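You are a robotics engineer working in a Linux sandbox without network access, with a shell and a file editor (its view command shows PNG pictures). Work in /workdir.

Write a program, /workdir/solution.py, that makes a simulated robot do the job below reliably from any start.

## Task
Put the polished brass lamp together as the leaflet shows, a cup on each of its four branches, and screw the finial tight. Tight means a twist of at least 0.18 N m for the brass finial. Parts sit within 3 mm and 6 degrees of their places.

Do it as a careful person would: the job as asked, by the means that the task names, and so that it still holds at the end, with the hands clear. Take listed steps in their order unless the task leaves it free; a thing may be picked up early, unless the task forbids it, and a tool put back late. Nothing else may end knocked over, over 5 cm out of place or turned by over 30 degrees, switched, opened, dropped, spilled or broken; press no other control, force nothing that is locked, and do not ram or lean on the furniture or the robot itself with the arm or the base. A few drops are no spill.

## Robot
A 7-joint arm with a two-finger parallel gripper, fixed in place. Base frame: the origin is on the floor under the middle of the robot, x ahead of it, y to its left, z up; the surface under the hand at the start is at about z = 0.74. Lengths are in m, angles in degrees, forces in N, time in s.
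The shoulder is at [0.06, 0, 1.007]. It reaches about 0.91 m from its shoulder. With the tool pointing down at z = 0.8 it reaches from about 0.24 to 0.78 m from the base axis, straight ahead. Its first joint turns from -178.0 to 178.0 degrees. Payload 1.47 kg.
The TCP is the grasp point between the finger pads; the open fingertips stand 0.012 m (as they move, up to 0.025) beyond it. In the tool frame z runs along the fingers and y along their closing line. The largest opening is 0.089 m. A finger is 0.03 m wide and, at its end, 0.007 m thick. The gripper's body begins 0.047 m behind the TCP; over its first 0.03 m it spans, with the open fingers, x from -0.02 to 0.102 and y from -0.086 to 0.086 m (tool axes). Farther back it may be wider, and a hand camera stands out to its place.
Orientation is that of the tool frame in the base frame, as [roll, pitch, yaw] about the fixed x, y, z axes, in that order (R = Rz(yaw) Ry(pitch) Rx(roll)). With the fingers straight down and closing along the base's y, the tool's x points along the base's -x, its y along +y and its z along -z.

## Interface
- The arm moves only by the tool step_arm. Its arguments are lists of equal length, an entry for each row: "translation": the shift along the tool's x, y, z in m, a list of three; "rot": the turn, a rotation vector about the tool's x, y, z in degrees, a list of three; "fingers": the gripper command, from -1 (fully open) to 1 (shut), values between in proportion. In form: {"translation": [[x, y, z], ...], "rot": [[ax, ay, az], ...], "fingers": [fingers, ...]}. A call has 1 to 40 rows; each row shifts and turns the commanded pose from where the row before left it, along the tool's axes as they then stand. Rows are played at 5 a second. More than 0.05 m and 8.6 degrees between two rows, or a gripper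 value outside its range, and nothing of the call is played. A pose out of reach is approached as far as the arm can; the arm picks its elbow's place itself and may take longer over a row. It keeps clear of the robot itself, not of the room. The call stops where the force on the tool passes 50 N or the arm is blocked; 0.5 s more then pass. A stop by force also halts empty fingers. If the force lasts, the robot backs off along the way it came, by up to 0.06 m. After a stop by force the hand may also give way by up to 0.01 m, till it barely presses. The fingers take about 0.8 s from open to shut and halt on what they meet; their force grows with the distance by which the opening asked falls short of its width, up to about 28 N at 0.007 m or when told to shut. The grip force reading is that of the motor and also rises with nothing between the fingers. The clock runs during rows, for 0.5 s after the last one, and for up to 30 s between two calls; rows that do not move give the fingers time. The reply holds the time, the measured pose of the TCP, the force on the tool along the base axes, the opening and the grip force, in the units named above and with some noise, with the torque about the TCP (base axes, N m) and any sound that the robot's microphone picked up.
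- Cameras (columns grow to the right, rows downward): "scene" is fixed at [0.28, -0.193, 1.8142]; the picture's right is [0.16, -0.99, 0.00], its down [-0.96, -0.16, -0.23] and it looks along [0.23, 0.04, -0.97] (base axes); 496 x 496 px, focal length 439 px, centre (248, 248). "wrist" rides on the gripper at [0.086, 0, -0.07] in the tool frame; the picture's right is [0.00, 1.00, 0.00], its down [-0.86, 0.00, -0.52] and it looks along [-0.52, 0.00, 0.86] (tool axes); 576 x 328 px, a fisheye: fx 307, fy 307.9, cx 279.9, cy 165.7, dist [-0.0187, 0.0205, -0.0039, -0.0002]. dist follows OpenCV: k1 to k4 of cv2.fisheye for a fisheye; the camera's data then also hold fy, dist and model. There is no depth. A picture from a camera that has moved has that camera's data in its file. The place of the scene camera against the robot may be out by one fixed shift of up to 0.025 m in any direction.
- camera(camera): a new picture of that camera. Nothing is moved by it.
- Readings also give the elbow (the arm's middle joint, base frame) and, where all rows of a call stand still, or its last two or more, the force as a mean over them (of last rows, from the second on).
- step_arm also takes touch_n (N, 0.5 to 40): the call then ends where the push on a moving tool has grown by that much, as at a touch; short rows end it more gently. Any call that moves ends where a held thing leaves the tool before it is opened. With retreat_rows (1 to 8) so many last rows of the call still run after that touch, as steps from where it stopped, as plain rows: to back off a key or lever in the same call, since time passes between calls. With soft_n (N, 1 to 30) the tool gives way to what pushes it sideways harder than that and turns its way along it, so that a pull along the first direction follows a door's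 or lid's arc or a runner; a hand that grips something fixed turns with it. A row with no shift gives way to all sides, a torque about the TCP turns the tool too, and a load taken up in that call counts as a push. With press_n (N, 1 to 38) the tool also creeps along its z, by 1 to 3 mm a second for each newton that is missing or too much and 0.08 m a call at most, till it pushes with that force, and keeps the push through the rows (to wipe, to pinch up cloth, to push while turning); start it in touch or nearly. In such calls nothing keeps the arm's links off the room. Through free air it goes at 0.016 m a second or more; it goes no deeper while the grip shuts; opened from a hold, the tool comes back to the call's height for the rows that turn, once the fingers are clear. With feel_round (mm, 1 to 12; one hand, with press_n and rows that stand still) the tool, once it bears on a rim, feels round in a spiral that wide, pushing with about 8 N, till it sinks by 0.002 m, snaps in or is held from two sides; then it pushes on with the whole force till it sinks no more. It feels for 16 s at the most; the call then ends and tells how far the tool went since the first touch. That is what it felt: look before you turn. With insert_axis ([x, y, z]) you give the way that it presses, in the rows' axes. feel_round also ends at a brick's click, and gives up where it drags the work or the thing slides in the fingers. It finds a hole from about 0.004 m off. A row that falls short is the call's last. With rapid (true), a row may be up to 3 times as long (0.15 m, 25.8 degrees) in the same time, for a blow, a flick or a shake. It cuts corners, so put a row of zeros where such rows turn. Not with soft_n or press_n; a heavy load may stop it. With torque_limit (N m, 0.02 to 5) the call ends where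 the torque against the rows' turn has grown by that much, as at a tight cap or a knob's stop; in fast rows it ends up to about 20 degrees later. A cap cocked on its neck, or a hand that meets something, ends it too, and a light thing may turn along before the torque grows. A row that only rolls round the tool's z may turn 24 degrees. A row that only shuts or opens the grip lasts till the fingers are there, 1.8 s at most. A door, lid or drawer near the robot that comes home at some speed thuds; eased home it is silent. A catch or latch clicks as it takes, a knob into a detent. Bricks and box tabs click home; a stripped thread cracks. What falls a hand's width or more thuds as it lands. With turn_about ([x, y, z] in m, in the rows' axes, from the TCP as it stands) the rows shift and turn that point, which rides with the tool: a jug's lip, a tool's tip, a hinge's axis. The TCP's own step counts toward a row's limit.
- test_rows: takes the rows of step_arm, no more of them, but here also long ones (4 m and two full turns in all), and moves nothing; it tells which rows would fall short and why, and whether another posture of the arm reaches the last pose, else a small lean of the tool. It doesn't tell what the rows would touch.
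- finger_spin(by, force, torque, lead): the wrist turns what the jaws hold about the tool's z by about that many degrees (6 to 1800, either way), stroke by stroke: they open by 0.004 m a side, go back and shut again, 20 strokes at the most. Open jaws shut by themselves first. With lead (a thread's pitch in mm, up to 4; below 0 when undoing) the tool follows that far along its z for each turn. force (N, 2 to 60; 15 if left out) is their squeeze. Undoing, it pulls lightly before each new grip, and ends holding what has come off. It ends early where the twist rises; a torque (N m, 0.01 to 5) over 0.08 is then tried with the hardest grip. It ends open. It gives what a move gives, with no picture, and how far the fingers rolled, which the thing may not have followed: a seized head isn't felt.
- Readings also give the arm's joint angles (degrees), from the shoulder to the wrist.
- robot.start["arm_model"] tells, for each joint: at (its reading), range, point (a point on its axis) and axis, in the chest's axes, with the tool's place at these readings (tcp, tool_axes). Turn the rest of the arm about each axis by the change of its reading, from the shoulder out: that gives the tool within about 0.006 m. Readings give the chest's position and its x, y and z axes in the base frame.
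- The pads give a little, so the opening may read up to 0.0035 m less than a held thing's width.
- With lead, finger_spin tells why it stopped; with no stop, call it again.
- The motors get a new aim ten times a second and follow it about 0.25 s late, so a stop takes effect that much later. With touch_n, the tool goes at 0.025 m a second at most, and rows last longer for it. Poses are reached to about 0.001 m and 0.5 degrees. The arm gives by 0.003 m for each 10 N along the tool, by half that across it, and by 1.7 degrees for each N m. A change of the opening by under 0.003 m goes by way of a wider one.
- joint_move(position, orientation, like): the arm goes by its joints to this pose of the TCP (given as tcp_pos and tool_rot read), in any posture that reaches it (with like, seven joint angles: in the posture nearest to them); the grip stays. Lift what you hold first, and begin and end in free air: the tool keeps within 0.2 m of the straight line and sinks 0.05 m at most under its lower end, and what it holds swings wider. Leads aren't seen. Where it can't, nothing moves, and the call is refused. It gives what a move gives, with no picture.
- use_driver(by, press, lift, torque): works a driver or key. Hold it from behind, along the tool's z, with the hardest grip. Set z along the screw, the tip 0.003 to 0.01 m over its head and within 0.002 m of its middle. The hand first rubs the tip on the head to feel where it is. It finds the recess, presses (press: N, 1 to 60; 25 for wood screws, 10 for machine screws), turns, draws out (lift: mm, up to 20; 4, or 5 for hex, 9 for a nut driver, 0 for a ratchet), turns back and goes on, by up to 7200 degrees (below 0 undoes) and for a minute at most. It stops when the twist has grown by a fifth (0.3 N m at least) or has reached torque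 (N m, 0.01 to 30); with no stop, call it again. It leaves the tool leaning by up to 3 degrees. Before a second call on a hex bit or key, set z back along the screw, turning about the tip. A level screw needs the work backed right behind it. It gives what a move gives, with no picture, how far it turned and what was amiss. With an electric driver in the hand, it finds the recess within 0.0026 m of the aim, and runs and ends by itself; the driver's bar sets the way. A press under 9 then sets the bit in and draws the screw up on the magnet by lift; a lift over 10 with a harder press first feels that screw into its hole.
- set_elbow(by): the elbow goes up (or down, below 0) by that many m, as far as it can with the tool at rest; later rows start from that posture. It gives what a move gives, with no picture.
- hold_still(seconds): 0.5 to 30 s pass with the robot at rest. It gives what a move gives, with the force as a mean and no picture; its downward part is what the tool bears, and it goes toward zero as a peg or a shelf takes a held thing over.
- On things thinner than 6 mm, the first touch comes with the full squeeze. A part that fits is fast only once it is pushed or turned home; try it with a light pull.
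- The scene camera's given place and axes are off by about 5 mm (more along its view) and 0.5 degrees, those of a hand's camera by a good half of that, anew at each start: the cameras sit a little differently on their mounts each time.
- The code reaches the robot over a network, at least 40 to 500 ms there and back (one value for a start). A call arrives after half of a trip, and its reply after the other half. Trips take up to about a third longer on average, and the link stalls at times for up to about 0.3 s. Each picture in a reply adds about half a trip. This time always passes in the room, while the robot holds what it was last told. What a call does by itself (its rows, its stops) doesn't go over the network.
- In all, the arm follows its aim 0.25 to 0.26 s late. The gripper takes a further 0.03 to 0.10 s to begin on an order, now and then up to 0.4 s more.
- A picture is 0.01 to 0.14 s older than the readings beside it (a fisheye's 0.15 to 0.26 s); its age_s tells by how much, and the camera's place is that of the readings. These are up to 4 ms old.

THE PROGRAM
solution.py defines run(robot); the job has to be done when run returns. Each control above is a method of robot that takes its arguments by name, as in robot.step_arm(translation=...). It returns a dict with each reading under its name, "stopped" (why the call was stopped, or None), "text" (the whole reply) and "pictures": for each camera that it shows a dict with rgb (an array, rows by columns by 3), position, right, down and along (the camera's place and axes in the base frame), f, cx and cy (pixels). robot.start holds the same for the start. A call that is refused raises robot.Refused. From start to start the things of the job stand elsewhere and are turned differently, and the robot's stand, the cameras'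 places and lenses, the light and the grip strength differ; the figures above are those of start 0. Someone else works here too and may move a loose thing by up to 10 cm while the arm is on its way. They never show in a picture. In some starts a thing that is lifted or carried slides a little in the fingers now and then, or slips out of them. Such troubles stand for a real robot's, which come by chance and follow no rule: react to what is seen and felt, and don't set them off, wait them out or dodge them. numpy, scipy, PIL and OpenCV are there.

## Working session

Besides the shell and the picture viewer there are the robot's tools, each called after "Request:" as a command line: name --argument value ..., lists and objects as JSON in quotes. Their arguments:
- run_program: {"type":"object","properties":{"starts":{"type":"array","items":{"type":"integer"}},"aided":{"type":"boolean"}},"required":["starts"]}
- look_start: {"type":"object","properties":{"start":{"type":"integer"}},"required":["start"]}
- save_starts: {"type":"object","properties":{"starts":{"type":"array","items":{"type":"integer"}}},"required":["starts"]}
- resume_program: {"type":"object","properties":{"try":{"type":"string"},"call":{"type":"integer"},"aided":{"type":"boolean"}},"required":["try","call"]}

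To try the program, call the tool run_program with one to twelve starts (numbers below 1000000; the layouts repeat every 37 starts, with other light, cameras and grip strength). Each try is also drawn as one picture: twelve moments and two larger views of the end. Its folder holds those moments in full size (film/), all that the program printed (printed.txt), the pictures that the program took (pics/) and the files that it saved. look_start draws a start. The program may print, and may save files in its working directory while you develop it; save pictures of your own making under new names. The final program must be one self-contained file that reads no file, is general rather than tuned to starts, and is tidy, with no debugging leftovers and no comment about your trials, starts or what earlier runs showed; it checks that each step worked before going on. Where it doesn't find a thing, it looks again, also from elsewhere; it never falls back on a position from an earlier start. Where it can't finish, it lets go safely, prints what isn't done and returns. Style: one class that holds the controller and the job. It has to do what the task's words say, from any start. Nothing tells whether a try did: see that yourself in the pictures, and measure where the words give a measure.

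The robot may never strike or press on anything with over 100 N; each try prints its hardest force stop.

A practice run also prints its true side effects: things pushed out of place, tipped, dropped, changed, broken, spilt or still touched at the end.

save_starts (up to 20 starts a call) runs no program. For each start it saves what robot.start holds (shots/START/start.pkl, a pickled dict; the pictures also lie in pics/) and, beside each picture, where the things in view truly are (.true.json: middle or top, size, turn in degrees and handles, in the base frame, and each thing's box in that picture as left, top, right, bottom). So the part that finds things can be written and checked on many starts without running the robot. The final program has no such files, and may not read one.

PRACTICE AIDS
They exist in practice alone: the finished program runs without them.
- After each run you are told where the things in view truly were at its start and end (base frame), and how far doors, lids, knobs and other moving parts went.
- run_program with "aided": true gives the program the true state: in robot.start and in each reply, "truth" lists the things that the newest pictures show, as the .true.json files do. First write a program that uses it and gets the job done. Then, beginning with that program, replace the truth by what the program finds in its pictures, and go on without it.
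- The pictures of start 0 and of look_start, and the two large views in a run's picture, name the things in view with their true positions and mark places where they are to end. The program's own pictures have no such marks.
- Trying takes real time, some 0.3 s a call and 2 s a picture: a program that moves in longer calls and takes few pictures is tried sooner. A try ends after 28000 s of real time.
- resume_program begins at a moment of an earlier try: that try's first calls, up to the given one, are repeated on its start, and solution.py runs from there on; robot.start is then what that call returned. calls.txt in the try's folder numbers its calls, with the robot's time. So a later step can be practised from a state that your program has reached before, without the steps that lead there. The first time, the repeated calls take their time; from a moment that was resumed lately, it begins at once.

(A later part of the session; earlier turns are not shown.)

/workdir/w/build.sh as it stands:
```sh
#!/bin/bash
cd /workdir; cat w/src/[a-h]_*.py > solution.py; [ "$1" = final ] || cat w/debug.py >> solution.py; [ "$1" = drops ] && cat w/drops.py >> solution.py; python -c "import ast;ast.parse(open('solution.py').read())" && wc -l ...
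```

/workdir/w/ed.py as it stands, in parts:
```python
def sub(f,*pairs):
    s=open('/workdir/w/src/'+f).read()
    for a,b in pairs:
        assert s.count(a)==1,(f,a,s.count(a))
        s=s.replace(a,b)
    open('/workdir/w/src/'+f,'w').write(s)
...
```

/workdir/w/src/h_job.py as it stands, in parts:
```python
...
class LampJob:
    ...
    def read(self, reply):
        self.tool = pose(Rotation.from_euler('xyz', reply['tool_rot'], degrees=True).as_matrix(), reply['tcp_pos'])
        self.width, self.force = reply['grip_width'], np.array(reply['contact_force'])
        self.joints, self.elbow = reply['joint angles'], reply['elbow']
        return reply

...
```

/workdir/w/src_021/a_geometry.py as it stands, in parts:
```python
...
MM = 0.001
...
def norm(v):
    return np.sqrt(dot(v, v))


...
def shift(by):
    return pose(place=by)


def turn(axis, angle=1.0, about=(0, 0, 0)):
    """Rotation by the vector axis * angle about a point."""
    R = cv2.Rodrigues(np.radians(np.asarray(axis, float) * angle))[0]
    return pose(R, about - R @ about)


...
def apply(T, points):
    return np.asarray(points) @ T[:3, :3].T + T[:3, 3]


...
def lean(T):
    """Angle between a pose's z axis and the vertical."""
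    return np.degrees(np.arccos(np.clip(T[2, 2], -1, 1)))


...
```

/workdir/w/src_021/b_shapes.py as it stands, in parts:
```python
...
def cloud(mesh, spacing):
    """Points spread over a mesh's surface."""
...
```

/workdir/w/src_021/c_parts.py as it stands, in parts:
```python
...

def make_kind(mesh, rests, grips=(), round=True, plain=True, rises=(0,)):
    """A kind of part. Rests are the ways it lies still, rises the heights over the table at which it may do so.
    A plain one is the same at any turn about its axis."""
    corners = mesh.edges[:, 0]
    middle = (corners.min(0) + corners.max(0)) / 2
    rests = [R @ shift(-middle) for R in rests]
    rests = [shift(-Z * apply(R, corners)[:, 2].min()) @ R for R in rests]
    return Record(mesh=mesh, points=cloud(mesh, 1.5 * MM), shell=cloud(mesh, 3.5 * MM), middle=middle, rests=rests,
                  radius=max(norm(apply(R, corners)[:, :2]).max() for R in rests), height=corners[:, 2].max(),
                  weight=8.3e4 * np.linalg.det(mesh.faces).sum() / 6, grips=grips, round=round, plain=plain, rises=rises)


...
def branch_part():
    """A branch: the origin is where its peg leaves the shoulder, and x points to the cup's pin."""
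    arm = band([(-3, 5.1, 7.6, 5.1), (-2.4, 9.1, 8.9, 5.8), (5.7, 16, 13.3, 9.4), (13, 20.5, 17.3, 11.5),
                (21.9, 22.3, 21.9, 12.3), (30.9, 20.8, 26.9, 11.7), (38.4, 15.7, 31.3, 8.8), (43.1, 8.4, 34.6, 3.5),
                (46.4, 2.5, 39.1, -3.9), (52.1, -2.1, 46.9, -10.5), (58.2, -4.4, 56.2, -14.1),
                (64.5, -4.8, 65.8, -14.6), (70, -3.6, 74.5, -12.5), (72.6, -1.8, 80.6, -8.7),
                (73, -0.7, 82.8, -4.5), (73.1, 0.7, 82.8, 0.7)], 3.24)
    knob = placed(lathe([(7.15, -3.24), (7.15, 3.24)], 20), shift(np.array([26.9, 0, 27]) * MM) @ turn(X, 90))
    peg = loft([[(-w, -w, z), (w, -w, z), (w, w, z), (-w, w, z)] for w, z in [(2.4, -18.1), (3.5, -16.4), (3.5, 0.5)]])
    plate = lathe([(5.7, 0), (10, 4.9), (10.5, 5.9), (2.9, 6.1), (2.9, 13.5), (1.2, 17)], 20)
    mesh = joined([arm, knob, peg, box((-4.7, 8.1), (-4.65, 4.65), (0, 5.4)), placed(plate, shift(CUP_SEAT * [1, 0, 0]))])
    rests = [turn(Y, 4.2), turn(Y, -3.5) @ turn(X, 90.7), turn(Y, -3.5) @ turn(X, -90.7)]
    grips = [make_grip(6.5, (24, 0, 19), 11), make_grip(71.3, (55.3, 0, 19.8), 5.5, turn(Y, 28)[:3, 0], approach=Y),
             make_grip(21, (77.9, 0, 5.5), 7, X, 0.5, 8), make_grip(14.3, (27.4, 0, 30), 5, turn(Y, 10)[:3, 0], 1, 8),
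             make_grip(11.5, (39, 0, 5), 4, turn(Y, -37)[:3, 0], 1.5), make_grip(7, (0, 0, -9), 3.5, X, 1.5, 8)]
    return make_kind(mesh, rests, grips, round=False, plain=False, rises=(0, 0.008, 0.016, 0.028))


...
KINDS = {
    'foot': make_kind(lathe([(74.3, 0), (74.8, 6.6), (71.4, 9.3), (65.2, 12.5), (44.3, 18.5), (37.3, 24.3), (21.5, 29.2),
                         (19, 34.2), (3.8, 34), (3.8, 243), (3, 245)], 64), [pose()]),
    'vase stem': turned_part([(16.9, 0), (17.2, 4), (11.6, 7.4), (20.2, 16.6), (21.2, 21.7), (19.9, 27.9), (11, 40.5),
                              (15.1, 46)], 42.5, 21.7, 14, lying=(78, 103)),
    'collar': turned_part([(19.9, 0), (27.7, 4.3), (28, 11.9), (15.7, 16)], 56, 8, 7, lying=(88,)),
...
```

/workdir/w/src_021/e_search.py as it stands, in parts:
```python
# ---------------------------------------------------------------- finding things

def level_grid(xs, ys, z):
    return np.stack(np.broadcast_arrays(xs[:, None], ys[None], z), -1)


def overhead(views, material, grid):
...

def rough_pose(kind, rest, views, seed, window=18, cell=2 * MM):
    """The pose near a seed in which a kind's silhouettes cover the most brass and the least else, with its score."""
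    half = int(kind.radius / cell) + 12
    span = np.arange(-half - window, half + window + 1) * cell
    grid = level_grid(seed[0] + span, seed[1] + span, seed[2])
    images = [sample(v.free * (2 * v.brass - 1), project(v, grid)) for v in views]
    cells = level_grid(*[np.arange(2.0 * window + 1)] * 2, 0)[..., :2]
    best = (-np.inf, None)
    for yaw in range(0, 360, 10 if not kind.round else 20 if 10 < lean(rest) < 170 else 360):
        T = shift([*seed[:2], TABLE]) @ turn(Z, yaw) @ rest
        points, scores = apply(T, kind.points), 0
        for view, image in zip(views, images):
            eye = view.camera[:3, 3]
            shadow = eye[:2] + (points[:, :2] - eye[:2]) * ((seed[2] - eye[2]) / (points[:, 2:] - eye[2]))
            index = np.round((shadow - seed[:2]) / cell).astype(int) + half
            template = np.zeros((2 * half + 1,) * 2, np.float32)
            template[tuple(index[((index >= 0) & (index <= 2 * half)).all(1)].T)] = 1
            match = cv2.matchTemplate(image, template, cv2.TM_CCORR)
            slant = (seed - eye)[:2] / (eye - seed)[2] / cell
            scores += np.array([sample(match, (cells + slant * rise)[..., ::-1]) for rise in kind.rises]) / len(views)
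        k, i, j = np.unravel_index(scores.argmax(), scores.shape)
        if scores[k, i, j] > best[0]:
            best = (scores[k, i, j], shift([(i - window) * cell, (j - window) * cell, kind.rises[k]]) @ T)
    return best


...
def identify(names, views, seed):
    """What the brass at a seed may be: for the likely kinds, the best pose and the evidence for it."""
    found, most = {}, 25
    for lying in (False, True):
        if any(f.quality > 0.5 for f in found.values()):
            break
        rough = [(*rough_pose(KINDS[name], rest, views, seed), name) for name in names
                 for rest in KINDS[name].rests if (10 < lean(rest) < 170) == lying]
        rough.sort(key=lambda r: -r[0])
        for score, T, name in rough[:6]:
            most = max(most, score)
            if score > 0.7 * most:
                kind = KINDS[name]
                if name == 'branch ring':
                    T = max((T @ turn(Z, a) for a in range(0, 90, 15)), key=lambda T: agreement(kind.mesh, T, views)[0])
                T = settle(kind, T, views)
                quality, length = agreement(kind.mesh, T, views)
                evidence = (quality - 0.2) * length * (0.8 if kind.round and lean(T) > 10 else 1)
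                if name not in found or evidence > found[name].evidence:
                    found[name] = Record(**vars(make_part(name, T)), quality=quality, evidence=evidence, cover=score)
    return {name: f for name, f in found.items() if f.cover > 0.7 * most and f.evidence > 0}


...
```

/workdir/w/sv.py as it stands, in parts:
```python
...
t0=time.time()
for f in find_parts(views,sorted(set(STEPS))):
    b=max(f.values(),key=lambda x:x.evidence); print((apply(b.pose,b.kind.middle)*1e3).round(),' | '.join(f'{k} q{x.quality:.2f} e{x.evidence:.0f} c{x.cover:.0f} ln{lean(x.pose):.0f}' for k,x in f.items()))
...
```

View /workdir/w/m0.png

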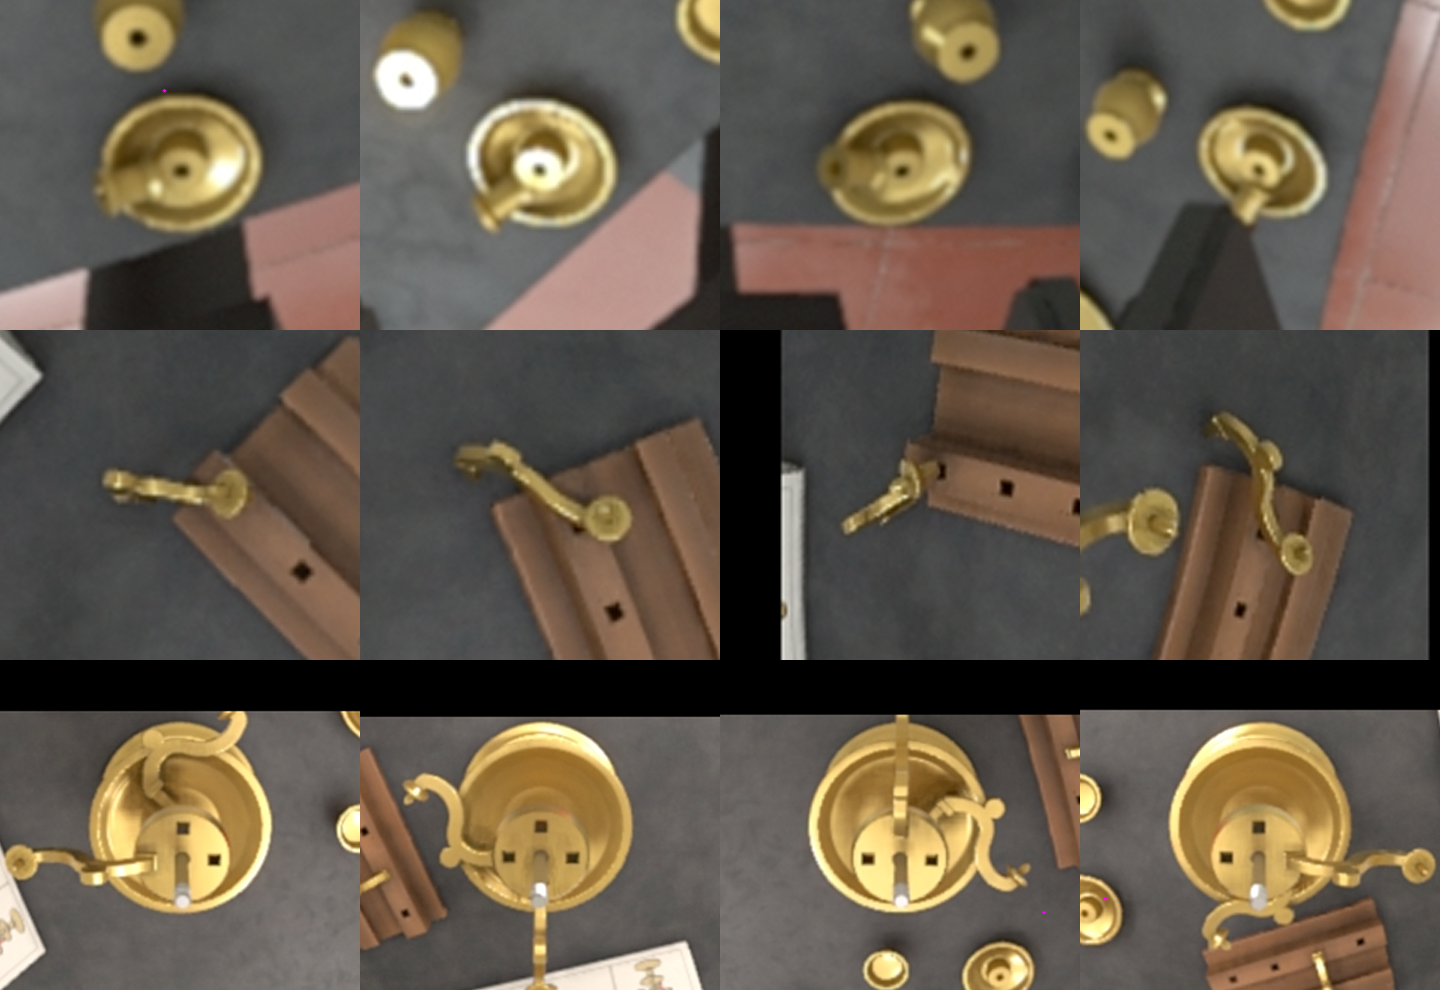

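```bash
cd /workdir; cat > /tmp/e.py <<'EOF'
exec(open('/workdir/w/ed.py').read())
sub('c_parts.py',
('''def make_kind(mesh, rests, grips=(), round=True, plain=True, rises=(0,)):
    """A kind of part. Rests are the ways it lies still, rises the heights over the table at which it may do so.
    A plain one is the same at any turn about its axis."""''','''def make_kind(mesh, rests, grips=(), round=True, plain=True):
    """A kind of part. Rests are the ways it lies still on the table, props those it may lean on other things.
    A plain one is the same at any turn about its axis."""'''),
('''    rests = [R @ shift(-middle) for R in rests]
    rests = [shift(-Z * apply(R, corners)[:, 2].min()) @ R for R in rests]
    return Record(mesh=mesh, points=cloud(mesh, 1.5 * MM), shell=cloud(mesh, 3.5 * MM), middle=middle, rests=rests,
                  radius=max(norm(apply(R, corners)[:, :2]).max() for R in rests), height=corners[:, 2].max(),
                  weight=8.3e4 * np.linalg.det(mesh.faces).sum() / 6, grips=grips, round=round, plain=plain, rises=rises)
''','''    props = [turn(Y, a) for a in range(0, 181, 20)] if round else [
        turn(Y, a) @ turn(X, b) for a in (-22, 0, 22) for b in range(0, 360, 30)]

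    def grounded(R):
        return shift(-Z * apply(R, corners - middle)[:, 2].min()) @ R @ shift(-middle)

    return Record(mesh=mesh, points=cloud(mesh, 1.5 * MM), shell=cloud(mesh, 3.5 * MM), middle=middle,
                  rests=[grounded(R) for R in rests], props=[grounded(R) for R in props],
                  radius=norm(corners - middle).max(), height=corners[:, 2].max(),
                  weight=8.3e4 * np.linalg.det(mesh.faces).sum() / 6, grips=grips, round=round, plain=plain)
'''),
(", rises=(0, 0.008, 0.016, 0.028))",")"))
sub('e_search.py',
('''def rough_pose(kind, rest, views, seed, window=18, cell=2 * MM):
    """The pose near a seed in which a kind's silhouettes cover the most brass and the least else, with its score."""''',
'''def rough_pose(kind, rest, rises, views, seed, window=18, cell=2 * MM):
    """The pose near a seed, at one of some heights over the table, in which a kind's silhouettes cover the most
    brass and the least else, with its score."""'''),
("for rise in kind.rises]","for rise in rises]"),("kind.rises[k]","rises[k]"),
('''    for lying in (False, True):
        if any(f.quality > 0.5 for f in found.values()):
            break
        rough = [(*rough_pose(KINDS[name], rest, views, seed), name) for name in names
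                 for rest in KINDS[name].rests if (10 < lean(rest) < 170) == lying]
''','''    for way in ('standing', 'lying', 'propped'):
        best = max((f.quality for f in found.values()), default=0)
        if best > 0.5 or way == 'propped' and (best > 0.33 or most < 70):
            break
        rough = [(*rough_pose(kind, rest, RISES if way == 'propped' or not kind.round else [0], views, seed), name)
                 for name, kind in KINDS.items() if name in names for rest in (kind.props if way == 'propped' else kind.rests)
                 if way in ('propped', 'lying' if 10 < lean(rest) < 170 else 'standing')]
'''),
("finding things\n\n","finding things\n\nRISES = (0, 0.008, 0.016, 0.028)\n\n\n"))
EOF
python /tmp/e.py; sed -i 's/for f in find_parts(views,sorted(set(STEPS))):/for f in find_parts(views,sorted(set(STEPS[int(os.environ.get("K",0)):]))):/' w/sv.py; export OMP_NUM_THREADS=1; K=5 python w/sv.py 021_start67 243 12 & K=5 python w/sv.py 021_start67 194 12 > /tmp/o2; wait; cat /tmp/o2
```

```text
[ 381. -201.  750.] small dish q0.73 e634 c1127 ln0
[ 528. -643.  755.] cup q0.54 e181 c436 ln0 | finial q0.28 e22 c347 ln0
[ 284. -530.  755.] cup q0.70 e291 c369 ln0 | finial q0.37 e53 c273 ln0
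[ 280. -645.  755.] cup q0.60 e206 c433 ln0 | finial q0.30 e29 c312 ln0
[ 309. -408.  755.] cup q0.73 e313 c405 ln0 | finial q0.33 e54 c291 ln180
[ 468. -222.  756.] finial q0.57 e118 c249 ln86
[ 583. -348.  785.] branch q0.47 e222 c221 ln29
[295. 198. 755.] slim stem q0.69 e168 c164 ln0
28.675122261047363
[ 380. -201.  750.] small dish q0.77 e605 c1118 ln0
[ 535. -406.  773.] branch q0.53 e338 c346 ln86
[ 528. -643.  754.] cup q0.56 e195 c432 ln0 | finial q0.29 e26 c344 ln0
[ 279. -645.  755.] cup q0.61 e218 c426 ln0 | finial q0.31 e34 c322 ln0
[ 284. -530.  755.] cup q0.64 e250 c401 ln0 | finial q0.33 e42 c290 ln0
[ 308. -409.  755.] cup q0.63 e244 c411 ln0 | finial q0.28 e24 c304 ln0
[ 619. -505.  764.] branch q0.45 e205 c236 ln4
[ 468. -222.  756.] finial q0.66 e155 c251 ln86 | slim stem q0.28 e22 c188 ln90
[ 468. -542.  764.] branch q0.42 e182 c194 ln4
[ 579. -351.  786.] branch q0.43 e183 c170 ln27
[296. 197. 755.] slim stem q0.69 e172 c175 ln0
34.329853773117065
```

```bash
cd /workdir; w/build.sh; python -m pyflakes solution.py 2>/dev/null | head
```

```text
1723 solution.py
```

Request:
run_program --starts '[100,101,102,103,104,105,106,107,108,109,110,111]'

```text
start 100: the program ran to its end; ended at 1540 s after 632 calls; force stops 0; side effects: none; picture: runs/022_start100/film.png
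truly, at the start (base frame, m): lamp foot middle [0.556, 0.25, 0.862], turned 41.0 degrees; vase stem middle [0.34, 0.464, 0.763], turned 118.0 degrees; brass collar middle [0.641, 0.573, 0.748], turned 159.0 degrees; large oil dish middle [0.455, 0.451, 0.753], turned -89.0 degrees; beaded stem middle [0.491, 0.679, 0.759], turned -17.0 degrees; branch ring middle [0.573, 0.439, 0.75], turned -84.0 degrees; slim stem middle [0.319, 0.299, 0.755], turned 21.0 degrees; small oil dish middle [0.347, 0.206, 0.75], turned -81.0 degrees; lamp branch middle [0.528, 0.116, 0.773], turned -179.0 degrees; oil cup middle [0.725, -0.156, 0.754], turned -79.0 degrees; lamp branch middle [0.528, -0.042, 0.769], turned 90.0 degrees; oil cup middle [0.616, -0.056, 0.754], turned 9.0 degrees; lamp branch middle [0.565, 0.047, 0.78], turned -89.0 degrees; oil cup middle [0.467, -0.09, 0.754], turned 68.0 degrees; lamp branch middle [0.64, 0.051, 0.767], turned -21.0 degrees; oil cup middle [0.342, -0.146, 0.754], turned 128.0 degrees
truly, at the end (base frame, m): lamp foot middle [0.556, 0.25, 0.862], turned 41.0 degrees; large oil dish middle [0.557, 0.25, 0.849], turned 5.0 degrees; small oil dish middle [0.556, 0.251, 0.96], turned -82.0 degrees; lamp branch middle [0.499, 0.274, 0.926], turned 158.0 degrees; oil cup middle [0.52, 0.16, 0.936], turned -41.0 degrees; lamp branch middle [0.533, 0.194, 0.926], turned -112.0 degrees; oil cup middle [0.464, 0.288, 0.936], turned -40.0 degrees; lamp branch middle [0.578, 0.308, 0.926], turned 68.0 degrees; oil cup middle [0.647, 0.215, 0.936], turned 122.0 degrees; lamp branch middle [0.613, 0.229, 0.926], turned -22.0 degrees; oil cup middle [0.592, 0.343, 0.936], turned -162.0 degrees; brass finial middle [0.556, 0.25, 1.0], turned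 69.0 degrees; branch stand middle [0.542, 0.054, 0.756], turned -89.0 degrees; leaflet middle [0.832, 0.14, 0.873], turned -93.0 degrees
                                                                                                                                                                                                                                                                                                                                                                                                                                                                                                                                                                                                                                                                                                                                                                                                                                                                                                                                                                                                                                                                                                                                                                                                                                                                                                                                                                                                                                                                                                                                                                                                                                                                                                                                                                                                                                                                                                                                                                                                                                                                                                                                                                                                                                                                                                                                                      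                                                                                                                                                                                                                                            .

start 101: the program ran to its end; ended at 1819 s after 745 calls; force stops 0; side effects: none; picture: runs/022_start101/film.png
truly, at the start (base frame, m): lamp foot middle [0.497, 0.386, 0.862], turned -121.0 degrees; vase stem middle [0.217, 0.496, 0.763], turned -42.0 degrees; brass collar middle [0.158, 0.343, 0.748], turned 19.0 degrees; large oil dish middle [0.242, 0.698, 0.753], turned 36.0 degrees; beaded stem middle [0.284, 0.309, 0.759], turned 62.0 degrees; branch ring middle [0.098, 0.598, 0.75], turned -171.0 degrees; slim stem middle [0.308, 0.527, 0.755], turned 9.0 degrees; small oil dish middle [0.357, 0.186, 0.75], turned 36.0 degrees; lamp branch middle [0.42, 0.292, 0.763], turned 138.0 degrees; oil cup middle [0.751, 0.121, 0.754], turned 154.0 degrees; lamp branch middle [0.763, 0.239, 0.763], turned -48.0 degrees; oil cup middle [0.485, 0.084, 0.754], turned -73.0 degrees; lamp branch middle [0.664, 0.091, 0.752], turned -112.0 degrees; oil cup middle [0.588, 0.007, 0.754], turned 26.0 degrees; lamp branch middle [0.656, 0.29, 0.753], turned -172.0 degrees; oil cup middle [0.718, -0.011, 0.754], turned 13.0 degrees
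truly, at the end (base frame, m): lamp foot middle [0.497, 0.386, 0.862], turned -121.0 degrees; large oil dish middle [0.497, 0.385, 0.849], turned 112.0 degrees; branch ring middle [0.498, 0.386, 0.91], turned -86.0 degrees; small oil dish middle [0.497, 0.387, 0.96], turned 50.0 degrees; lamp branch middle [0.494, 0.447, 0.926], turned 94.0 degrees; oil cup middle [0.491, 0.484, 0.936], turned -85.0 degrees; lamp branch middle [0.502, 0.324, 0.926], turned -86.0 degrees; oil cup middle [0.504, 0.287, 0.936], turned -56.0 degrees; lamp branch middle [0.559, 0.39, 0.926], turned 4.0 degrees; oil cup middle [0.596, 0.392, 0.936], turned -164.0 degrees; lamp branch middle [0.436, 0.382, 0.926], turned -176.0 degrees; oil cup middle [0.399, 0.379, 0.936], turned 63.0 degrees; brass finial middle [0.497, 0.386, 1.0], turned -91.0 degrees; leaflet middle [0.676, 0.579, 0.873], turned -43.0 degrees; branch stand middle [0.636, 0.186, 0.756], turned -52.0 degrees
                                                                                                                                                                                                                                                                                                                                                                                                                                                                                                                                                                                                                                                                                                                                                                                                                                                                                                                                                                                                                                                                                                                                                                                                                                                                                                                                                                                                                                                                                   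                                                                                                                                                                                                                                                                                                                                                                                                                                                                                                                                                                                                                                                                                                                                                                                                                                                                                                                                                                                                                                                                                                               .

start 102: the program ran to its end; ended at 1449 s after 592 calls; force stops 0; side effects: none; picture: runs/022_start102/film.png
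truly, at the start (base frame, m): lamp foot middle [0.574, -0.029, 0.862], turned -15.0 degrees; vase stem middle [0.593, 0.117, 0.763], turned 56.0 degrees; brass collar middle [0.317, 0.345, 0.748], turned 164.0 degrees; large oil dish middle [0.386, 0.188, 0.753], turned -118.0 degrees; beaded stem middle [0.517, 0.409, 0.759], turned 41.0 degrees; branch ring middle [0.448, 0.328, 0.75], turned 105.0 degrees; slim stem middle [0.438, 0.062, 0.755], turned -168.0 degrees; small oil dish middle [0.349, -0.136, 0.75], turned 74.0 degrees; lamp branch middle [0.348, -0.304, 0.763], turned 2.0 degrees; oil cup middle [0.579, -0.392, 0.754], turned -173.0 degrees; lamp branch middle [0.373, -0.22, 0.763], turned 178.0 degrees; oil cup middle [0.414, -0.535, 0.754], turned -179.0 degrees; lamp branch middle [0.662, -0.387, 0.763], turned 121.0 degrees; oil cup middle [0.491, -0.449, 0.754], turned -8.0 degrees; lamp branch middle [0.61, -0.28, 0.77], turned -157.0 degrees; oil cup middle [0.484, -0.376, 0.754], turned 61.0 degrees
truly, at the end (base frame, m): lamp foot middle [0.575, -0.031, 0.862], turned -17.0 degrees; large oil dish middle [0.576, -0.031, 0.849], turned -82.0 degrees; branch ring middle [0.576, -0.032, 0.91], turned 119.0 degrees; small oil dish middle [0.576, -0.031, 0.96], turned 112.0 degrees; lamp branch middle [0.546, 0.022, 0.926], turned 119.0 degrees; oil cup middle [0.49, -0.079, 0.936], turned -157.0 degrees; lamp branch middle [0.606, -0.085, 0.926], turned -61.0 degrees; oil cup middle [0.528, 0.055, 0.936], turned -136.0 degrees; lamp branch middle [0.63, -0.001, 0.926], turned 29.0 degrees; oil cup middle [0.662, 0.017, 0.936], turned 38.0 degrees; lamp branch middle [0.522, -0.061, 0.926], turned -151.0 degrees; oil cup middle [0.624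, -0.117, 0.936], turned 89.0 degrees; brass finial middle [0.575, -0.031, 1.0], turned -119.0 degrees; leaflet middle [0.845, -0.09, 0.873], turned -87.0 degrees; branch stand middle [0.516, -0.228, 0.756], turned -96.0 degrees
                                                                                                                                                                                                                                                                                                                                                                                                                                                                                                                                                                                                                                                                                                                                                                                                                                                                                                                                                                                                                                                                                                                                                                                                                                                                                                                                                                                                                                                                                                                                                                                                                                                                                                                                                                                                                                                                                                                                                                                                                                                                                                                                                                                                                                                           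                                                                                                                                                                                                                                                                                                                                       .

start 103: the program ran to its end; ended at 1706 s after 726 calls; force stops 0; side effects: none; picture: runs/022_start103/film.png
truly, at the start (base frame, m): lamp foot middle [0.591, -0.011, 0.862], turned 17.0 degrees; vase stem middle [0.34, 0.115, 0.763], turned -44.0 degrees; brass collar middle [0.595, 0.34, 0.748], turned 44.0 degrees; large oil dish middle [0.491, 0.189, 0.753], turned -86.0 degrees; beaded stem middle [0.396, 0.397, 0.759], turned -172.0 degrees; branch ring middle [0.381, 0.322, 0.75], turned 46.0 degrees; slim stem middle [0.66, 0.121, 0.755], turned 93.0 degrees; small oil dish middle [0.364, -0.078, 0.75], turned 176.0 degrees; lamp branch middle [0.294, -0.216, 0.763], turned -88.0 degrees; oil cup middle [0.528, -0.505, 0.754], turned -135.0 degrees; lamp branch middle [0.594, -0.29, 0.776], turned 101.0 degrees; oil cup middle [0.405, -0.462, 0.754], turned 151.0 degrees; lamp branch middle [0.311, -0.466, 0.763], turned -142.0 degrees; oil cup middle [0.378, -0.318, 0.754], turned -71.0 degrees; lamp branch middle [0.464, -0.157, 0.763], turned 177.0 degrees; oil cup middle [0.571, -0.403, 0.754], turned 5.0 degrees
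truly, at the end (base frame, m): lamp foot middle [0.591, -0.011, 0.862], turned 17.0 degrees; large oil dish middle [0.592, -0.011, 0.849], turned 157.0 degrees; beaded stem middle [0.514, 0.007, 0.759], turned 81.0 degrees; branch ring middle [0.381, 0.322, 0.75], turned 46.0 degrees; slim stem middle [0.481, 0.201, 0.755], turned 82.0 degrees; small oil dish middle [0.362, 0.043, 0.75], turned 157.0 degrees; lamp branch middle [0.294, -0.216, 0.763], turned -88.0 degrees; oil cup middle [0.528, -0.505, 0.754], turned -135.0 degrees; lamp branch middle [0.594, -0.29, 0.776], turned 101.0 degrees; oil cup middle [0.405, -0.462, 0.754], turned 151.0 degrees; lamp branch middle [0.311, -0.466, 0.763], turned -142.0 degrees; oil cup middle [0.378, -0.318, 0.754], turned -71.0 degrees; lamp branch middle [0.379, 0.202, 0.763], turned -60.0 degrees; oil cup middle [0.571, -0.403, 0.754], turned 5.0 degrees; brass finial middle [0.352, -0.184, 0.77], turned 55.0 degrees; leaflet middle [0.823, 0.049, 0.873], turned -84.0 degrees
                                                                                                                                                                                                                                                                                                                                                                                                                                                                                                                                                                                                                                                                                                                                                                                                                                                                                                                                                                                                                                                                                                                                                                                                                                                                                                                                                                                                              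                                                                                                                                                                                                                                                                                                                                                                                                                                                                                                                                                                                                                                                                                                                                                                                                                                                                                                                                                                                                                                                                                                                                                                                    .

start 104: the program ran to its end; ended at 1519 s after 595 calls; force stops 0; side effects: none; picture: runs/022_start104/film.png
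truly, at the start (base frame, m): lamp foot middle [0.528, -0.085, 0.862], turned 177.0 degrees; vase stem middle [0.59, -0.233, 0.763], turned 75.0 degrees; brass collar middle [0.42, 0.228, 0.748], turned 160.0 degrees; large oil dish middle [0.31, -0.013, 0.753], turned -39.0 degrees; beaded stem middle [0.472, 0.124, 0.759], turned -24.0 degrees; branch ring middle [0.518, 0.235, 0.75], turned -39.0 degrees; slim stem middle [0.296, 0.197, 0.755], turned 55.0 degrees; small oil dish middle [0.345, -0.24, 0.75], turned 34.0 degrees; lamp branch middle [0.468, -0.542, 0.763], turned -80.0 degrees; oil cup middle [0.528, -0.642, 0.754], turned -80.0 degrees; lamp branch middle [0.541, -0.308, 0.748], turned -180.0 degrees; oil cup middle [0.309, -0.409, 0.754], turned -6.0 degrees; lamp branch middle [0.619, -0.505, 0.763], turned 13.0 degrees; oil cup middle [0.28, -0.645, 0.754], turned 22.0 degrees; lamp branch middle [0.526, -0.437, 0.779], turned 21.0 degrees; oil cup middle [0.284, -0.53, 0.754], turned -165.0 degrees
truly, at the end (base frame, m): lamp foot middle [0.528, -0.085, 0.862], turned 177.0 degrees; vase stem middle [0.528, -0.085, 0.797], turned 38.0 degrees; large oil dish middle [0.527, -0.086, 0.849], turned 37.0 degrees; branch ring middle [0.527, -0.084, 0.91], turned -150.0 degrees; slim stem middle [0.528, -0.085, 0.935], turned -4.0 degrees; small oil dish middle [0.528, -0.085, 0.96], turned 62.0 degrees; lamp branch middle [0.557, -0.138, 0.926], turned -60.0 degrees; oil cup middle [0.478, 0.001, 0.936], turned -49.0 degrees; lamp branch middle [0.58, -0.054, 0.926], turned 30.0 degrees; oil cup middle [0.441, -0.133, 0.936], turned 37.0 degrees; lamp branch middle [0.473, -0.115, 0.926], turned -150.0 degrees; oil cup middle [0.575,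 -0.169, 0.936], turned 83.0 degrees; lamp branch middle [0.496, -0.031, 0.926], turned 120.0 degrees; oil cup middle [0.612, -0.035, 0.936], turned -105.0 degrees; brass finial middle [0.528, -0.085, 1.0], turned -155.0 degrees; leaflet middle [0.8, -0.127, 0.873], turned -92.0 degrees
                                                                                                                                                                                                                                                                                                                                                                                                                                                                                                                                                                                                                                                                                                                                                                                                                                                                                                                                                                                                                                                                                                                                                                                                                                                                                                                                                                                                                                                                                                                                                                                                                                                                                                                                                                                                                                                                                                                                                                                                                                                                                                                                                                                                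                                                                                                                                                                                                                                                                                                                                                                                                  .

start 105: the program ran to its end; ended at 1564 s after 618 calls; force stops 0; side effects: none; picture: runs/022_start105/film.png
truly, at the start (base frame, m): lamp foot middle [0.552, -0.029, 0.862], turned 160.0 degrees; vase stem middle [0.372, -0.23, 0.763], turned 112.0 degrees; brass collar middle [0.426, 0.403, 0.748], turned 60.0 degrees; large oil dish middle [0.352, 0.142, 0.753], turned 88.0 degrees; beaded stem middle [0.487, 0.114, 0.759], turned 77.0 degrees; branch ring middle [0.596, 0.132, 0.75], turned 16.0 degrees; slim stem middle [0.473, 0.173, 0.755], turned 84.0 degrees; small oil dish middle [0.358, -0.088, 0.75], turned 23.0 degrees; lamp branch middle [0.63, -0.165, 0.763], turned 5.0 degrees; oil cup middle [0.415, -0.382, 0.754], turned 70.0 degrees; lamp branch middle [0.503, -0.264, 0.773], turned 49.0 degrees; oil cup middle [0.315, -0.306, 0.754], turned 104.0 degrees; lamp branch middle [0.476, -0.17, 0.763], turned 8.0 degrees; oil cup middle [0.522, -0.398, 0.754], turned 118.0 degrees; lamp branch middle [0.668, -0.325, 0.763], turned 66.0 degrees; oil cup middle [0.333, -0.406, 0.754], turned -58.0 degrees
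truly, at the end (base frame, m): lamp foot middle [0.55, -0.026, 0.862], turned 162.0 degrees; large oil dish middle [0.55, -0.026, 0.849], turned 143.0 degrees; branch ring middle [0.549, -0.025, 0.91], turned -53.0 degrees; small oil dish middle [0.55, -0.026, 0.96], turned 37.0 degrees; lamp branch middle [0.5, -0.063, 0.926], turned -143.0 degrees; oil cup middle [0.47, -0.085, 0.936], turned 107.0 degrees; lamp branch middle [0.511, 0.023, 0.926], turned 127.0 degrees; oil cup middle [0.626, 0.034, 0.936], turned 156.0 degrees; lamp branch middle [0.597, 0.012, 0.926], turned 37.0 degrees; oil cup middle [0.607, -0.104, 0.936], turned 156.0 degrees; lamp branch middle [0.586, -0.074, 0.926], turned -53.0 degrees; oil cup middle [0.489, 0.053, 0.936], turned -6.0 degrees; brass finial middle [0.55, -0.025, 1.0], turned -62.0 degrees; leaflet middle [0.819, -0.131, 0.873], turned -87.0 degrees; branch stand middle [0.54, -0.25, 0.756], turned -90.0 degrees
                                                                                                                                                                                                                                                                                                                                                                                                                                                                                                                                                                                                                                                                                                                                                                                                                                                                                                                                                                                                                                                                                                                                                                                                                                                                                                                                                                                                                                                                                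                                                                                                                                                                                                                                                                                                                                                                                                                                                                                                                                                                                                                                                                                                                                                                                                                                                                                                                                                                                                                                                                                                                  .

start 106: the program ran to its end; ended at 2042 s after 757 calls; force stops 0; side effects: none; picture: runs/022_start106/film.png
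truly, at the start (base frame, m): lamp foot middle [0.459, 0.362, 0.862], turned -45.0 degrees; vase stem middle [0.256, 0.251, 0.763], turned 172.0 degrees; brass collar middle [0.075, 0.461, 0.748], turned 28.0 degrees; large oil dish middle [0.264, 0.519, 0.753], turned 46.0 degrees; beaded stem middle [0.251, 0.651, 0.759], turned -133.0 degrees; branch ring middle [0.356, 0.709, 0.75], turned 147.0 degrees; slim stem middle [0.398, 0.539, 0.755], turned -82.0 degrees; small oil dish middle [0.406, 0.221, 0.75], turned -43.0 degrees; lamp branch middle [0.75, 0.198, 0.763], turned -75.0 degrees; oil cup middle [0.795, 0.056, 0.754], turned 125.0 degrees; lamp branch middle [0.549, 0.207, 0.778], turned -33.0 degrees; oil cup middle [0.615, 0.026, 0.754], turned 107.0 degrees; lamp branch middle [0.278, 0.323, 0.763], turned 134.0 degrees; oil cup middle [0.442, 0.041, 0.754], turned -132.0 degrees; lamp branch middle [0.705, 0.325, 0.763], turned -59.0 degrees; oil cup middle [0.699, 0.098, 0.754], turned 59.0 degrees
truly, at the end (base frame, m): lamp foot middle [0.457, 0.362, 0.862], turned -47.0 degrees; large oil dish middle [0.456, 0.363, 0.849], turned -68.0 degrees; branch ring middle [0.457, 0.362, 0.91], turned 19.0 degrees; small oil dish middle [0.457, 0.362, 0.96], turned -23.0 degrees; lamp branch middle [0.515, 0.383, 0.926], turned 19.0 degrees; oil cup middle [0.55, 0.395, 0.936], turned 114.0 degrees; lamp branch middle [0.399, 0.342, 0.926], turned -161.0 degrees; oil cup middle [0.49, 0.269, 0.936], turned 154.0 degrees; lamp branch middle [0.478, 0.305, 0.926], turned -71.0 degrees; oil cup middle [0.364, 0.33, 0.936], turned -114.0 degrees; lamp branch middle [0.437, 0.42, 0.926], turned 109.0 degrees; oil cup middle [0.424, 0.455, 0.936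], turned 49.0 degrees; brass finial middle [0.457, 0.362, 1.0], turned -13.0 degrees; branch stand middle [0.586, 0.223, 0.756], turned -43.0 degrees; leaflet middle [0.711, 0.566, 0.873], turned -44.0 degrees
                                                                                                                                                                                                                                                                                                                                                                                                                                                                                                                                                                                                                                                                                                                                                                                                                                                                                                                                                                                                                                                                                                                                                                                                                                                                                                                                                                                                                                                                                                                                                                                                                                                                                                                                                                                                                                                                                                                                                                                                                                                                                                                                                                                                                                                                             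                                                                                                                                                                                                                                                                                                                     .

start 107: the program ran to its end; ended at 1528 s after 660 calls; force stops 0; side effects: none; picture: runs/022_start107/film.png
truly, at the start (base frame, m): lamp foot middle [0.515, 0.032, 0.862], turned -94.0 degrees; vase stem middle [0.361, 0.151, 0.763], turned -78.0 degrees; brass collar middle [0.318, 0.34, 0.748], turned -72.0 degrees; large oil dish middle [0.496, 0.253, 0.753], turned -133.0 degrees; beaded stem middle [0.361, 0.438, 0.759], turned 91.0 degrees; branch ring middle [0.56, 0.416, 0.75], turned -107.0 degrees; slim stem middle [0.291, 0.139, 0.755], turned 97.0 degrees; small oil dish middle [0.346, 0.039, 0.75], turned -15.0 degrees; lamp branch middle [0.382, -0.229, 0.763], turned 30.0 degrees; oil cup middle [0.35, -0.13, 0.754], turned 158.0 degrees; lamp branch middle [0.397, -0.402, 0.763], turned -5.0 degrees; oil cup middle [0.78, -0.227, 0.754], turned 9.0 degrees; lamp branch middle [0.654, -0.166, 0.754], turned -174.0 degrees; oil cup middle [0.51, -0.375, 0.754], turned -173.0 degrees; lamp branch middle [0.46, -0.106, 0.763], turned -143.0 degrees; oil cup middle [0.327, -0.325, 0.754], turned 140.0 degrees
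truly, at the end (base frame, m): lamp foot middle [0.514, 0.032, 0.862], turned -94.0 degrees; large oil dish middle [0.514, 0.031, 0.849], turned 142.0 degrees; branch ring middle [0.515, 0.032, 0.91], turned 137.0 degrees; small oil dish middle [0.515, 0.032, 0.96], turned -15.0 degrees; lamp branch middle [0.47, 0.075, 0.926], turned 136.0 degrees; oil cup middle [0.443, 0.101, 0.936], turned -169.0 degrees; lamp branch middle [0.472, -0.012, 0.926], turned -133.0 degrees; oil cup middle [0.447, -0.039, 0.936], turned -20.0 degrees; lamp branch middle [0.557, 0.077, 0.926], turned 46.0 degrees; oil cup middle [0.586, -0.036, 0.936], turned -131.0 degrees; lamp branch middle [0.559, -0.01, 0.926], turned -43.0 degrees; oil cup middle [0.582, 0.104, 0.936], turned -156.0 degrees; brass finial middle [0.514, 0.032, 1.0], turned -58.0 degrees; branch stand middle [0.558, -0.182, 0.756], turned -92.0 degrees; leaflet middle [0.838, 0.055, 0.873], turned -95.0 degrees
                                                                                                                                                                                                                                                                                                                                                                                                                                                                                                                                                                                                                                                                                                                                                                                                                                                                                                                                                                                                                                                                                                                                                                                                                                                                                                                                                                                                                                                                          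                                                                                                                                                                                                                                                                                                                                                                                                                                                                                                                                                                                                                                                                                                                                                                                                                                                                                                                                                                                                                                                                                                                        .

start 108: the program ran to its end; ended at 2170 s after 975 calls; force stops 0; side effects: none; picture: runs/022_start108/film.png
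truly, at the start (base frame, m): lamp foot middle [0.474, 0.293, 0.862], turned -92.0 degrees; vase stem middle [0.279, 0.558, 0.763], turned 142.0 degrees; brass collar middle [0.571, 0.689, 0.748], turned -162.0 degrees; large oil dish middle [0.407, 0.544, 0.753], turned -75.0 degrees; beaded stem middle [0.44, 0.765, 0.759], turned -14.0 degrees; branch ring middle [0.571, 0.571, 0.75], turned 150.0 degrees; slim stem middle [0.585, 0.363, 0.755], turned -111.0 degrees; small oil dish middle [0.337, 0.261, 0.75], turned -88.0 degrees; lamp branch middle [0.318, 0.354, 0.763], turned -150.0 degrees; oil cup middle [0.67, -0.085, 0.754], turned -153.0 degrees; lamp branch middle [0.425, 0.03, 0.767], turned -138.0 degrees; oil cup middle [0.272, 0.001, 0.754], turned -26.0 degrees; lamp branch middle [0.355, 0.127, 0.763], turned 82.0 degrees; oil cup middle [0.305, -0.137, 0.754], turned 147.0 degrees; lamp branch middle [0.548, 0.058, 0.775], turned 94.0 degrees; oil cup middle [0.423, -0.156, 0.754], turned 131.0 degrees
truly, at the end (base frame, m): lamp foot middle [0.474, 0.293, 0.862], turned -92.0 degrees; vase stem middle [0.474, 0.293, 0.797], turned 23.0 degrees; brass collar middle [0.629, 0.673, 0.748], turned -151.0 degrees; large oil dish middle [0.407, 0.544, 0.753], turned -75.0 degrees; beaded stem middle [0.44, 0.765, 0.759], turned -14.0 degrees; branch ring middle [0.302, 0.259, 0.75], turned -120.0 degrees; slim stem middle [0.501, -0.02, 0.755], turned -143.0 degrees; small oil dish middle [0.54, -0.1, 0.75], turned -98.0 degrees; lamp branch middle [0.318, 0.354, 0.763], turned -150.0 degrees; oil cup middle [0.442, -0.061, 0.754], turned -31.0 degrees; lamp branch middle [0.425, 0.03, 0.767], turned -138.0 degrees; oil cup middle [0.301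, 0.439, 0.754], turned 35.0 degrees; lamp branch middle [0.355, 0.127, 0.763], turned 82.0 degrees; oil cup middle [0.305, -0.137, 0.754], turned 147.0 degrees; lamp branch middle [0.548, 0.058, 0.775], turned 94.0 degrees; oil cup middle [0.423, -0.156, 0.754], turned 131.0 degrees
                                                                                                                                                                                                                                                                                                                                                                                                                                                                                                                                                                                                                                                                                                                                                                                                                                                                                                                                                                                                                                                                                                                                                                                                                                                                                                                                                                                                                                                                                                                                                                                                                                                                                                                                                                                                                                                                                                                                                                                                                                                                                                                                                                                                   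                                                                                                                                                                                                                                                                                                                                                                                               .

start 109: the program ran to its end; ended at 1456 s after 584 calls; force stops 0; side effects: none; picture: runs/022_start109/film.png
truly, at the start (base frame, m): lamp foot middle [0.512, -0.059, 0.862], turned 115.0 degrees; vase stem middle [0.29, -0.07, 0.763], turned 174.0 degrees; brass collar middle [0.414, 0.352, 0.748], turned -81.0 degrees; large oil dish middle [0.379, 0.205, 0.753], turned 174.0 degrees; beaded stem middle [0.274, 0.34, 0.759], turned -64.0 degrees; branch ring middle [0.649, 0.241, 0.75], turned 61.0 degrees; slim stem middle [0.362, -0.078, 0.755], turned 23.0 degrees; small oil dish middle [0.342, -0.255, 0.75], turned -165.0 degrees; lamp branch middle [0.509, 0.151, 0.763], turned 75.0 degrees; oil cup middle [0.329, -0.357, 0.754], turned 113.0 degrees; lamp branch middle [0.247, -0.25, 0.763], turned 101.0 degrees; oil cup middle [0.568, -0.464, 0.754], turned -12.0 degrees; lamp branch middle [0.539, -0.385, 0.763], turned -168.0 degrees; oil cup middle [0.401, -0.386, 0.754], turned 175.0 degrees; lamp branch middle [0.494, -0.288, 0.773], turned -71.0 degrees; oil cup middle [0.315, -0.486, 0.754], turned 41.0 degrees
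truly, at the end (base frame, m): lamp foot middle [0.512, -0.058, 0.862], turned 115.0 degrees; large oil dish middle [0.512, -0.058, 0.849], turned 142.0 degrees; branch ring middle [0.512, -0.058, 0.91], turned -43.0 degrees; small oil dish middle [0.512, -0.059, 0.96], turned -119.0 degrees; lamp branch middle [0.554, -0.013, 0.926], turned 47.0 degrees; oil cup middle [0.446, -0.13, 0.936], turned 173.0 degrees; lamp branch middle [0.47, -0.103, 0.926], turned -133.0 degrees; oil cup middle [0.584, -0.124, 0.936], turned 23.0 degrees; lamp branch middle [0.557, -0.099, 0.926], turned -43.0 degrees; oil cup middle [0.44, 0.009, 0.936], turned -138.0 degrees; lamp branch middle [0.467, -0.016, 0.926], turned 137.0 degrees; oil cup middle [0.579, 0.014, 0.936], turned 105.0 degrees; brass finial middle [0.512, -0.058, 1.0], turned -124.0 degrees; leaflet middle [0.755, -0.081, 0.873], turned -82.0 degrees; branch stand middle [0.505, -0.247, 0.756], turned -88.0 degrees
                                                                                                                                                                                                                                                                                                                                                                                                                                                                                                                                                                                                                                                                                                                                                                                                                                                                                                                                                                                                                                                                                                                                                                                                                                                                                                                                                                                                                                                                    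                                                                                                                                                                                                                                                                                                                                                                                                                                                                                                                                                                                                                                                                                                                                                                                                                                                                                                                                                                                                                                                                                                                              .

start 110: the program ran to its end; ended at 1622 s after 620 calls; force stops 0; side effects: none; picture: runs/022_start110/film.png
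truly, at the start (base frame, m): lamp foot middle [0.517, -0.147, 0.862], turned 105.0 degrees; vase stem middle [0.414, -0.481, 0.763], turned -131.0 degrees; brass collar middle [0.459, 0.215, 0.748], turned 8.0 degrees; large oil dish middle [0.46, 0.051, 0.753], turned -109.0 degrees; beaded stem middle [0.613, 0.001, 0.759], turned 65.0 degrees; branch ring middle [0.572, 0.218, 0.75], turned 144.0 degrees; slim stem middle [0.319, 0.131, 0.755], turned 48.0 degrees; small oil dish middle [0.344, -0.192, 0.75], turned 114.0 degrees; lamp branch middle [0.465, -0.575, 0.763], turned -72.0 degrees; oil cup middle [0.559, -0.499, 0.754], turned 86.0 degrees; lamp branch middle [0.405, -0.393, 0.763], turned 132.0 degrees; oil cup middle [0.707, -0.508, 0.754], turned -128.0 degrees; lamp branch middle [0.698, -0.396, 0.763], turned -17.0 degrees; oil cup middle [0.486, -0.468, 0.754], turned -168.0 degrees; lamp branch middle [0.64, -0.122, 0.763], turned 83.0 degrees; oil cup middle [0.365, -0.559, 0.754], turned 141.0 degrees
truly, at the end (base frame, m): lamp foot middle [0.516, -0.146, 0.862], turned 105.0 degrees; large oil dish middle [0.517, -0.146, 0.849], turned -52.0 degrees; branch ring middle [0.516, -0.146, 0.91], turned 24.0 degrees; small oil dish middle [0.516, -0.146, 0.96], turned 143.0 degrees; lamp branch middle [0.46, -0.171, 0.926], turned -156.0 degrees; oil cup middle [0.556, -0.236, 0.936], turned 113.0 degrees; lamp branch middle [0.492, -0.09, 0.926], turned 114.0 degrees; oil cup middle [0.477, -0.056, 0.936], turned -99.0 degrees; lamp branch middle [0.573, -0.122, 0.926], turned 24.0 degrees; oil cup middle [0.607, -0.107, 0.936], turned -130.0 degrees; lamp branch middle [0.541, -0.202, 0.926], turned -66.0 degrees; oil cup middle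 [0.426, -0.185, 0.936], turned 179.0 degrees; brass finial middle [0.516, -0.146, 1.0], turned 165.0 degrees; leaflet middle [0.798, -0.096, 0.873], turned -82.0 degrees; branch stand middle [0.54, -0.35, 0.756], turned -90.0 degrees
                                                                                                                                                                                                                                                                                                                                                                                                                                                                                                                                                                                                                                                                                                                                                                                                                                                                                                                                                                                                                                                                                                                                                                                                                                                                                                                                                                                                                                                                                                                                                                                                                                                                                                                                                                                                                                                                                                                                                                                                                                                                                                                                                                                                                                                     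                                                                                                                                                                                                                                                                                                                                             .

start 111: the program ran to its end; ended at 1543 s after 567 calls; force stops 0; side effects: none; picture: runs/022_start111/film.png
truly, at the start (base frame, m): lamp foot middle [0.565, -0.113, 0.862], turned 6.0 degrees; vase stem middle [0.372, -0.004, 0.763], turned 115.0 degrees; brass collar middle [0.53, 0.318, 0.748], turned 135.0 degrees; large oil dish middle [0.482, 0.152, 0.753], turned 179.0 degrees; beaded stem middle [0.627, 0.103, 0.759], turned 6.0 degrees; branch ring middle [0.578, 0.019, 0.75], turned 3.0 degrees; slim stem middle [0.339, 0.248, 0.755], turned 84.0 degrees; small oil dish middle [0.405, -0.126, 0.75], turned -136.0 degrees; lamp branch middle [0.483, -0.358, 0.775], turned 75.0 degrees; oil cup middle [0.48, -0.495, 0.754], turned 174.0 degrees; lamp branch middle [0.329, -0.374, 0.763], turned 24.0 degrees; oil cup middle [0.3, -0.218, 0.754], turned -91.0 degrees; lamp branch middle [0.557, -0.52, 0.763], turned -95.0 degrees; oil cup middle [0.383, -0.25, 0.754], turned 68.0 degrees; lamp branch middle [0.661, -0.416, 0.763], turned -173.0 degrees; oil cup middle [0.369, -0.492, 0.754], turned 74.0 degrees
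truly, at the end (base frame, m): lamp foot middle [0.564, -0.113, 0.862], turned 6.0 degrees; large oil dish middle [0.564, -0.113, 0.849], turned 67.0 degrees; branch ring middle [0.564, -0.113, 0.91], turned 30.0 degrees; small oil dish middle [0.564, -0.113, 0.96], turned -90.0 degrees; lamp branch middle [0.618, -0.083, 0.926], turned 30.0 degrees; oil cup middle [0.479, -0.163, 0.936], turned -156.0 degrees; lamp branch middle [0.511, -0.144, 0.926], turned -150.0 degrees; oil cup middle [0.614, -0.199, 0.936], turned -62.0 degrees; lamp branch middle [0.595, -0.167, 0.926], turned -60.0 degrees; oil cup middle [0.65, -0.065, 0.936], turned 112.0 degrees; lamp branch middle [0.534, -0.06, 0.926], turned 120.0 degrees; oil cup middle [0.516, -0.028, 0.936], turned 119.0 degrees; brass finial middle [0.564, -0.113, 1.0], turned -171.0 degrees; leaflet middle [0.825, -0.065, 0.873], turned -84.0 degrees; branch stand middle [0.574, -0.317, 0.756], turned -103.0 degrees
                                                                                                                                                                                                                                                                                                                                                                                                                                                                                                                                                                                                                                                                                                                                                                                                                                                                                                                                                                                                                                                                                                                                                                                                                                                                                                                                                                                                                                                                    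                                                                                                                                                                                                                                                                                                                                                                                                                                                                                                                                                                                                                                                                                                                                                                                                                                                                                                                                                                                                                                                                                                                              .
```

```bash
cd /workdir; cp -r w/src w/src_022; for r in runs/022*; do echo "== $r"; grep "Trouble\|Not done\|assembled\|^time" $r/printed.txt | cut -c1-140; done
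```

```text
== runs/022_start100
The lamp is assembled.
time 1539.6 cpu 400 
== runs/022_start101
The lamp is assembled.
time 1818.7 cpu 487 
== runs/022_start102
The lamp is assembled.
time 1448.6 cpu 414 
== runs/022_start103
Trouble: the collar has slipped out of the fingers
Trouble: the slim stem is not where it was seen
Trouble: the beaded stem has slipped out of the fingers
Trouble: there is no way to take the beaded stem
Trouble: there is no way to take the beaded stem
Trouble: there is no way to take the beaded stem
Trouble: there is no way to take the beaded stem
Trouble: there is no way to take the beaded stem
Trouble: there is no way to take the beaded stem
Trouble: there is no way to take the beaded stem
Trouble: there is no way to take the beaded stem
Not done: beaded stem not on the lamp, branch ring not on the lamp, branch not on the lamp, branch not on the lamp, branch not on the lamp, 
time 1705.9 cpu 769 
== runs/022_start104
The lamp is assembled.
time 1518.0 cpu 420 
== runs/022_start105
The lamp is assembled.
time 1563.8 cpu 418 
== runs/022_start106
Trouble: the cup is not where it was seen
The lamp is assembled.
time 2041.2 cpu 503 
== runs/022_start107
Trouble: the cup is not where it was seen
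The lamp is assembled.
time 1527.7 cpu 437 
== runs/022_start108
Trouble: the hand met something on its way to the collar
Trouble: there is no way to take the collar
Trouble: there is no way to take the collar
Trouble: there is no way to take the collar
Trouble: there is no way to take the collar
Trouble: there is no way to take the collar
Trouble: there is no way to take the collar
Trouble: there is no way to take the collar
Trouble: there is no way to take the collar
Trouble: there is no way to take the collar
Trouble: there is no way to take the collar
Trouble: there is no way to take the collar
Trouble: there is no way to take the collar
Trouble: there is no way to take the collar
Trouble: there is no way to take the collar
Not done: collar not on the lamp, large dish not on the lamp, beaded stem not on the lamp, branch ring not on the lamp, branch not on the la
time 2169.5 cpu 940 
== runs/022_start109
The lamp is assembled.
time 1455.6 cpu 429 
== runs/022_start110
The lamp is assembled.
time 1621.2 cpu 403 
== runs/022_start111
The lamp is assembled.
time 1542.3 cpu 365 
```

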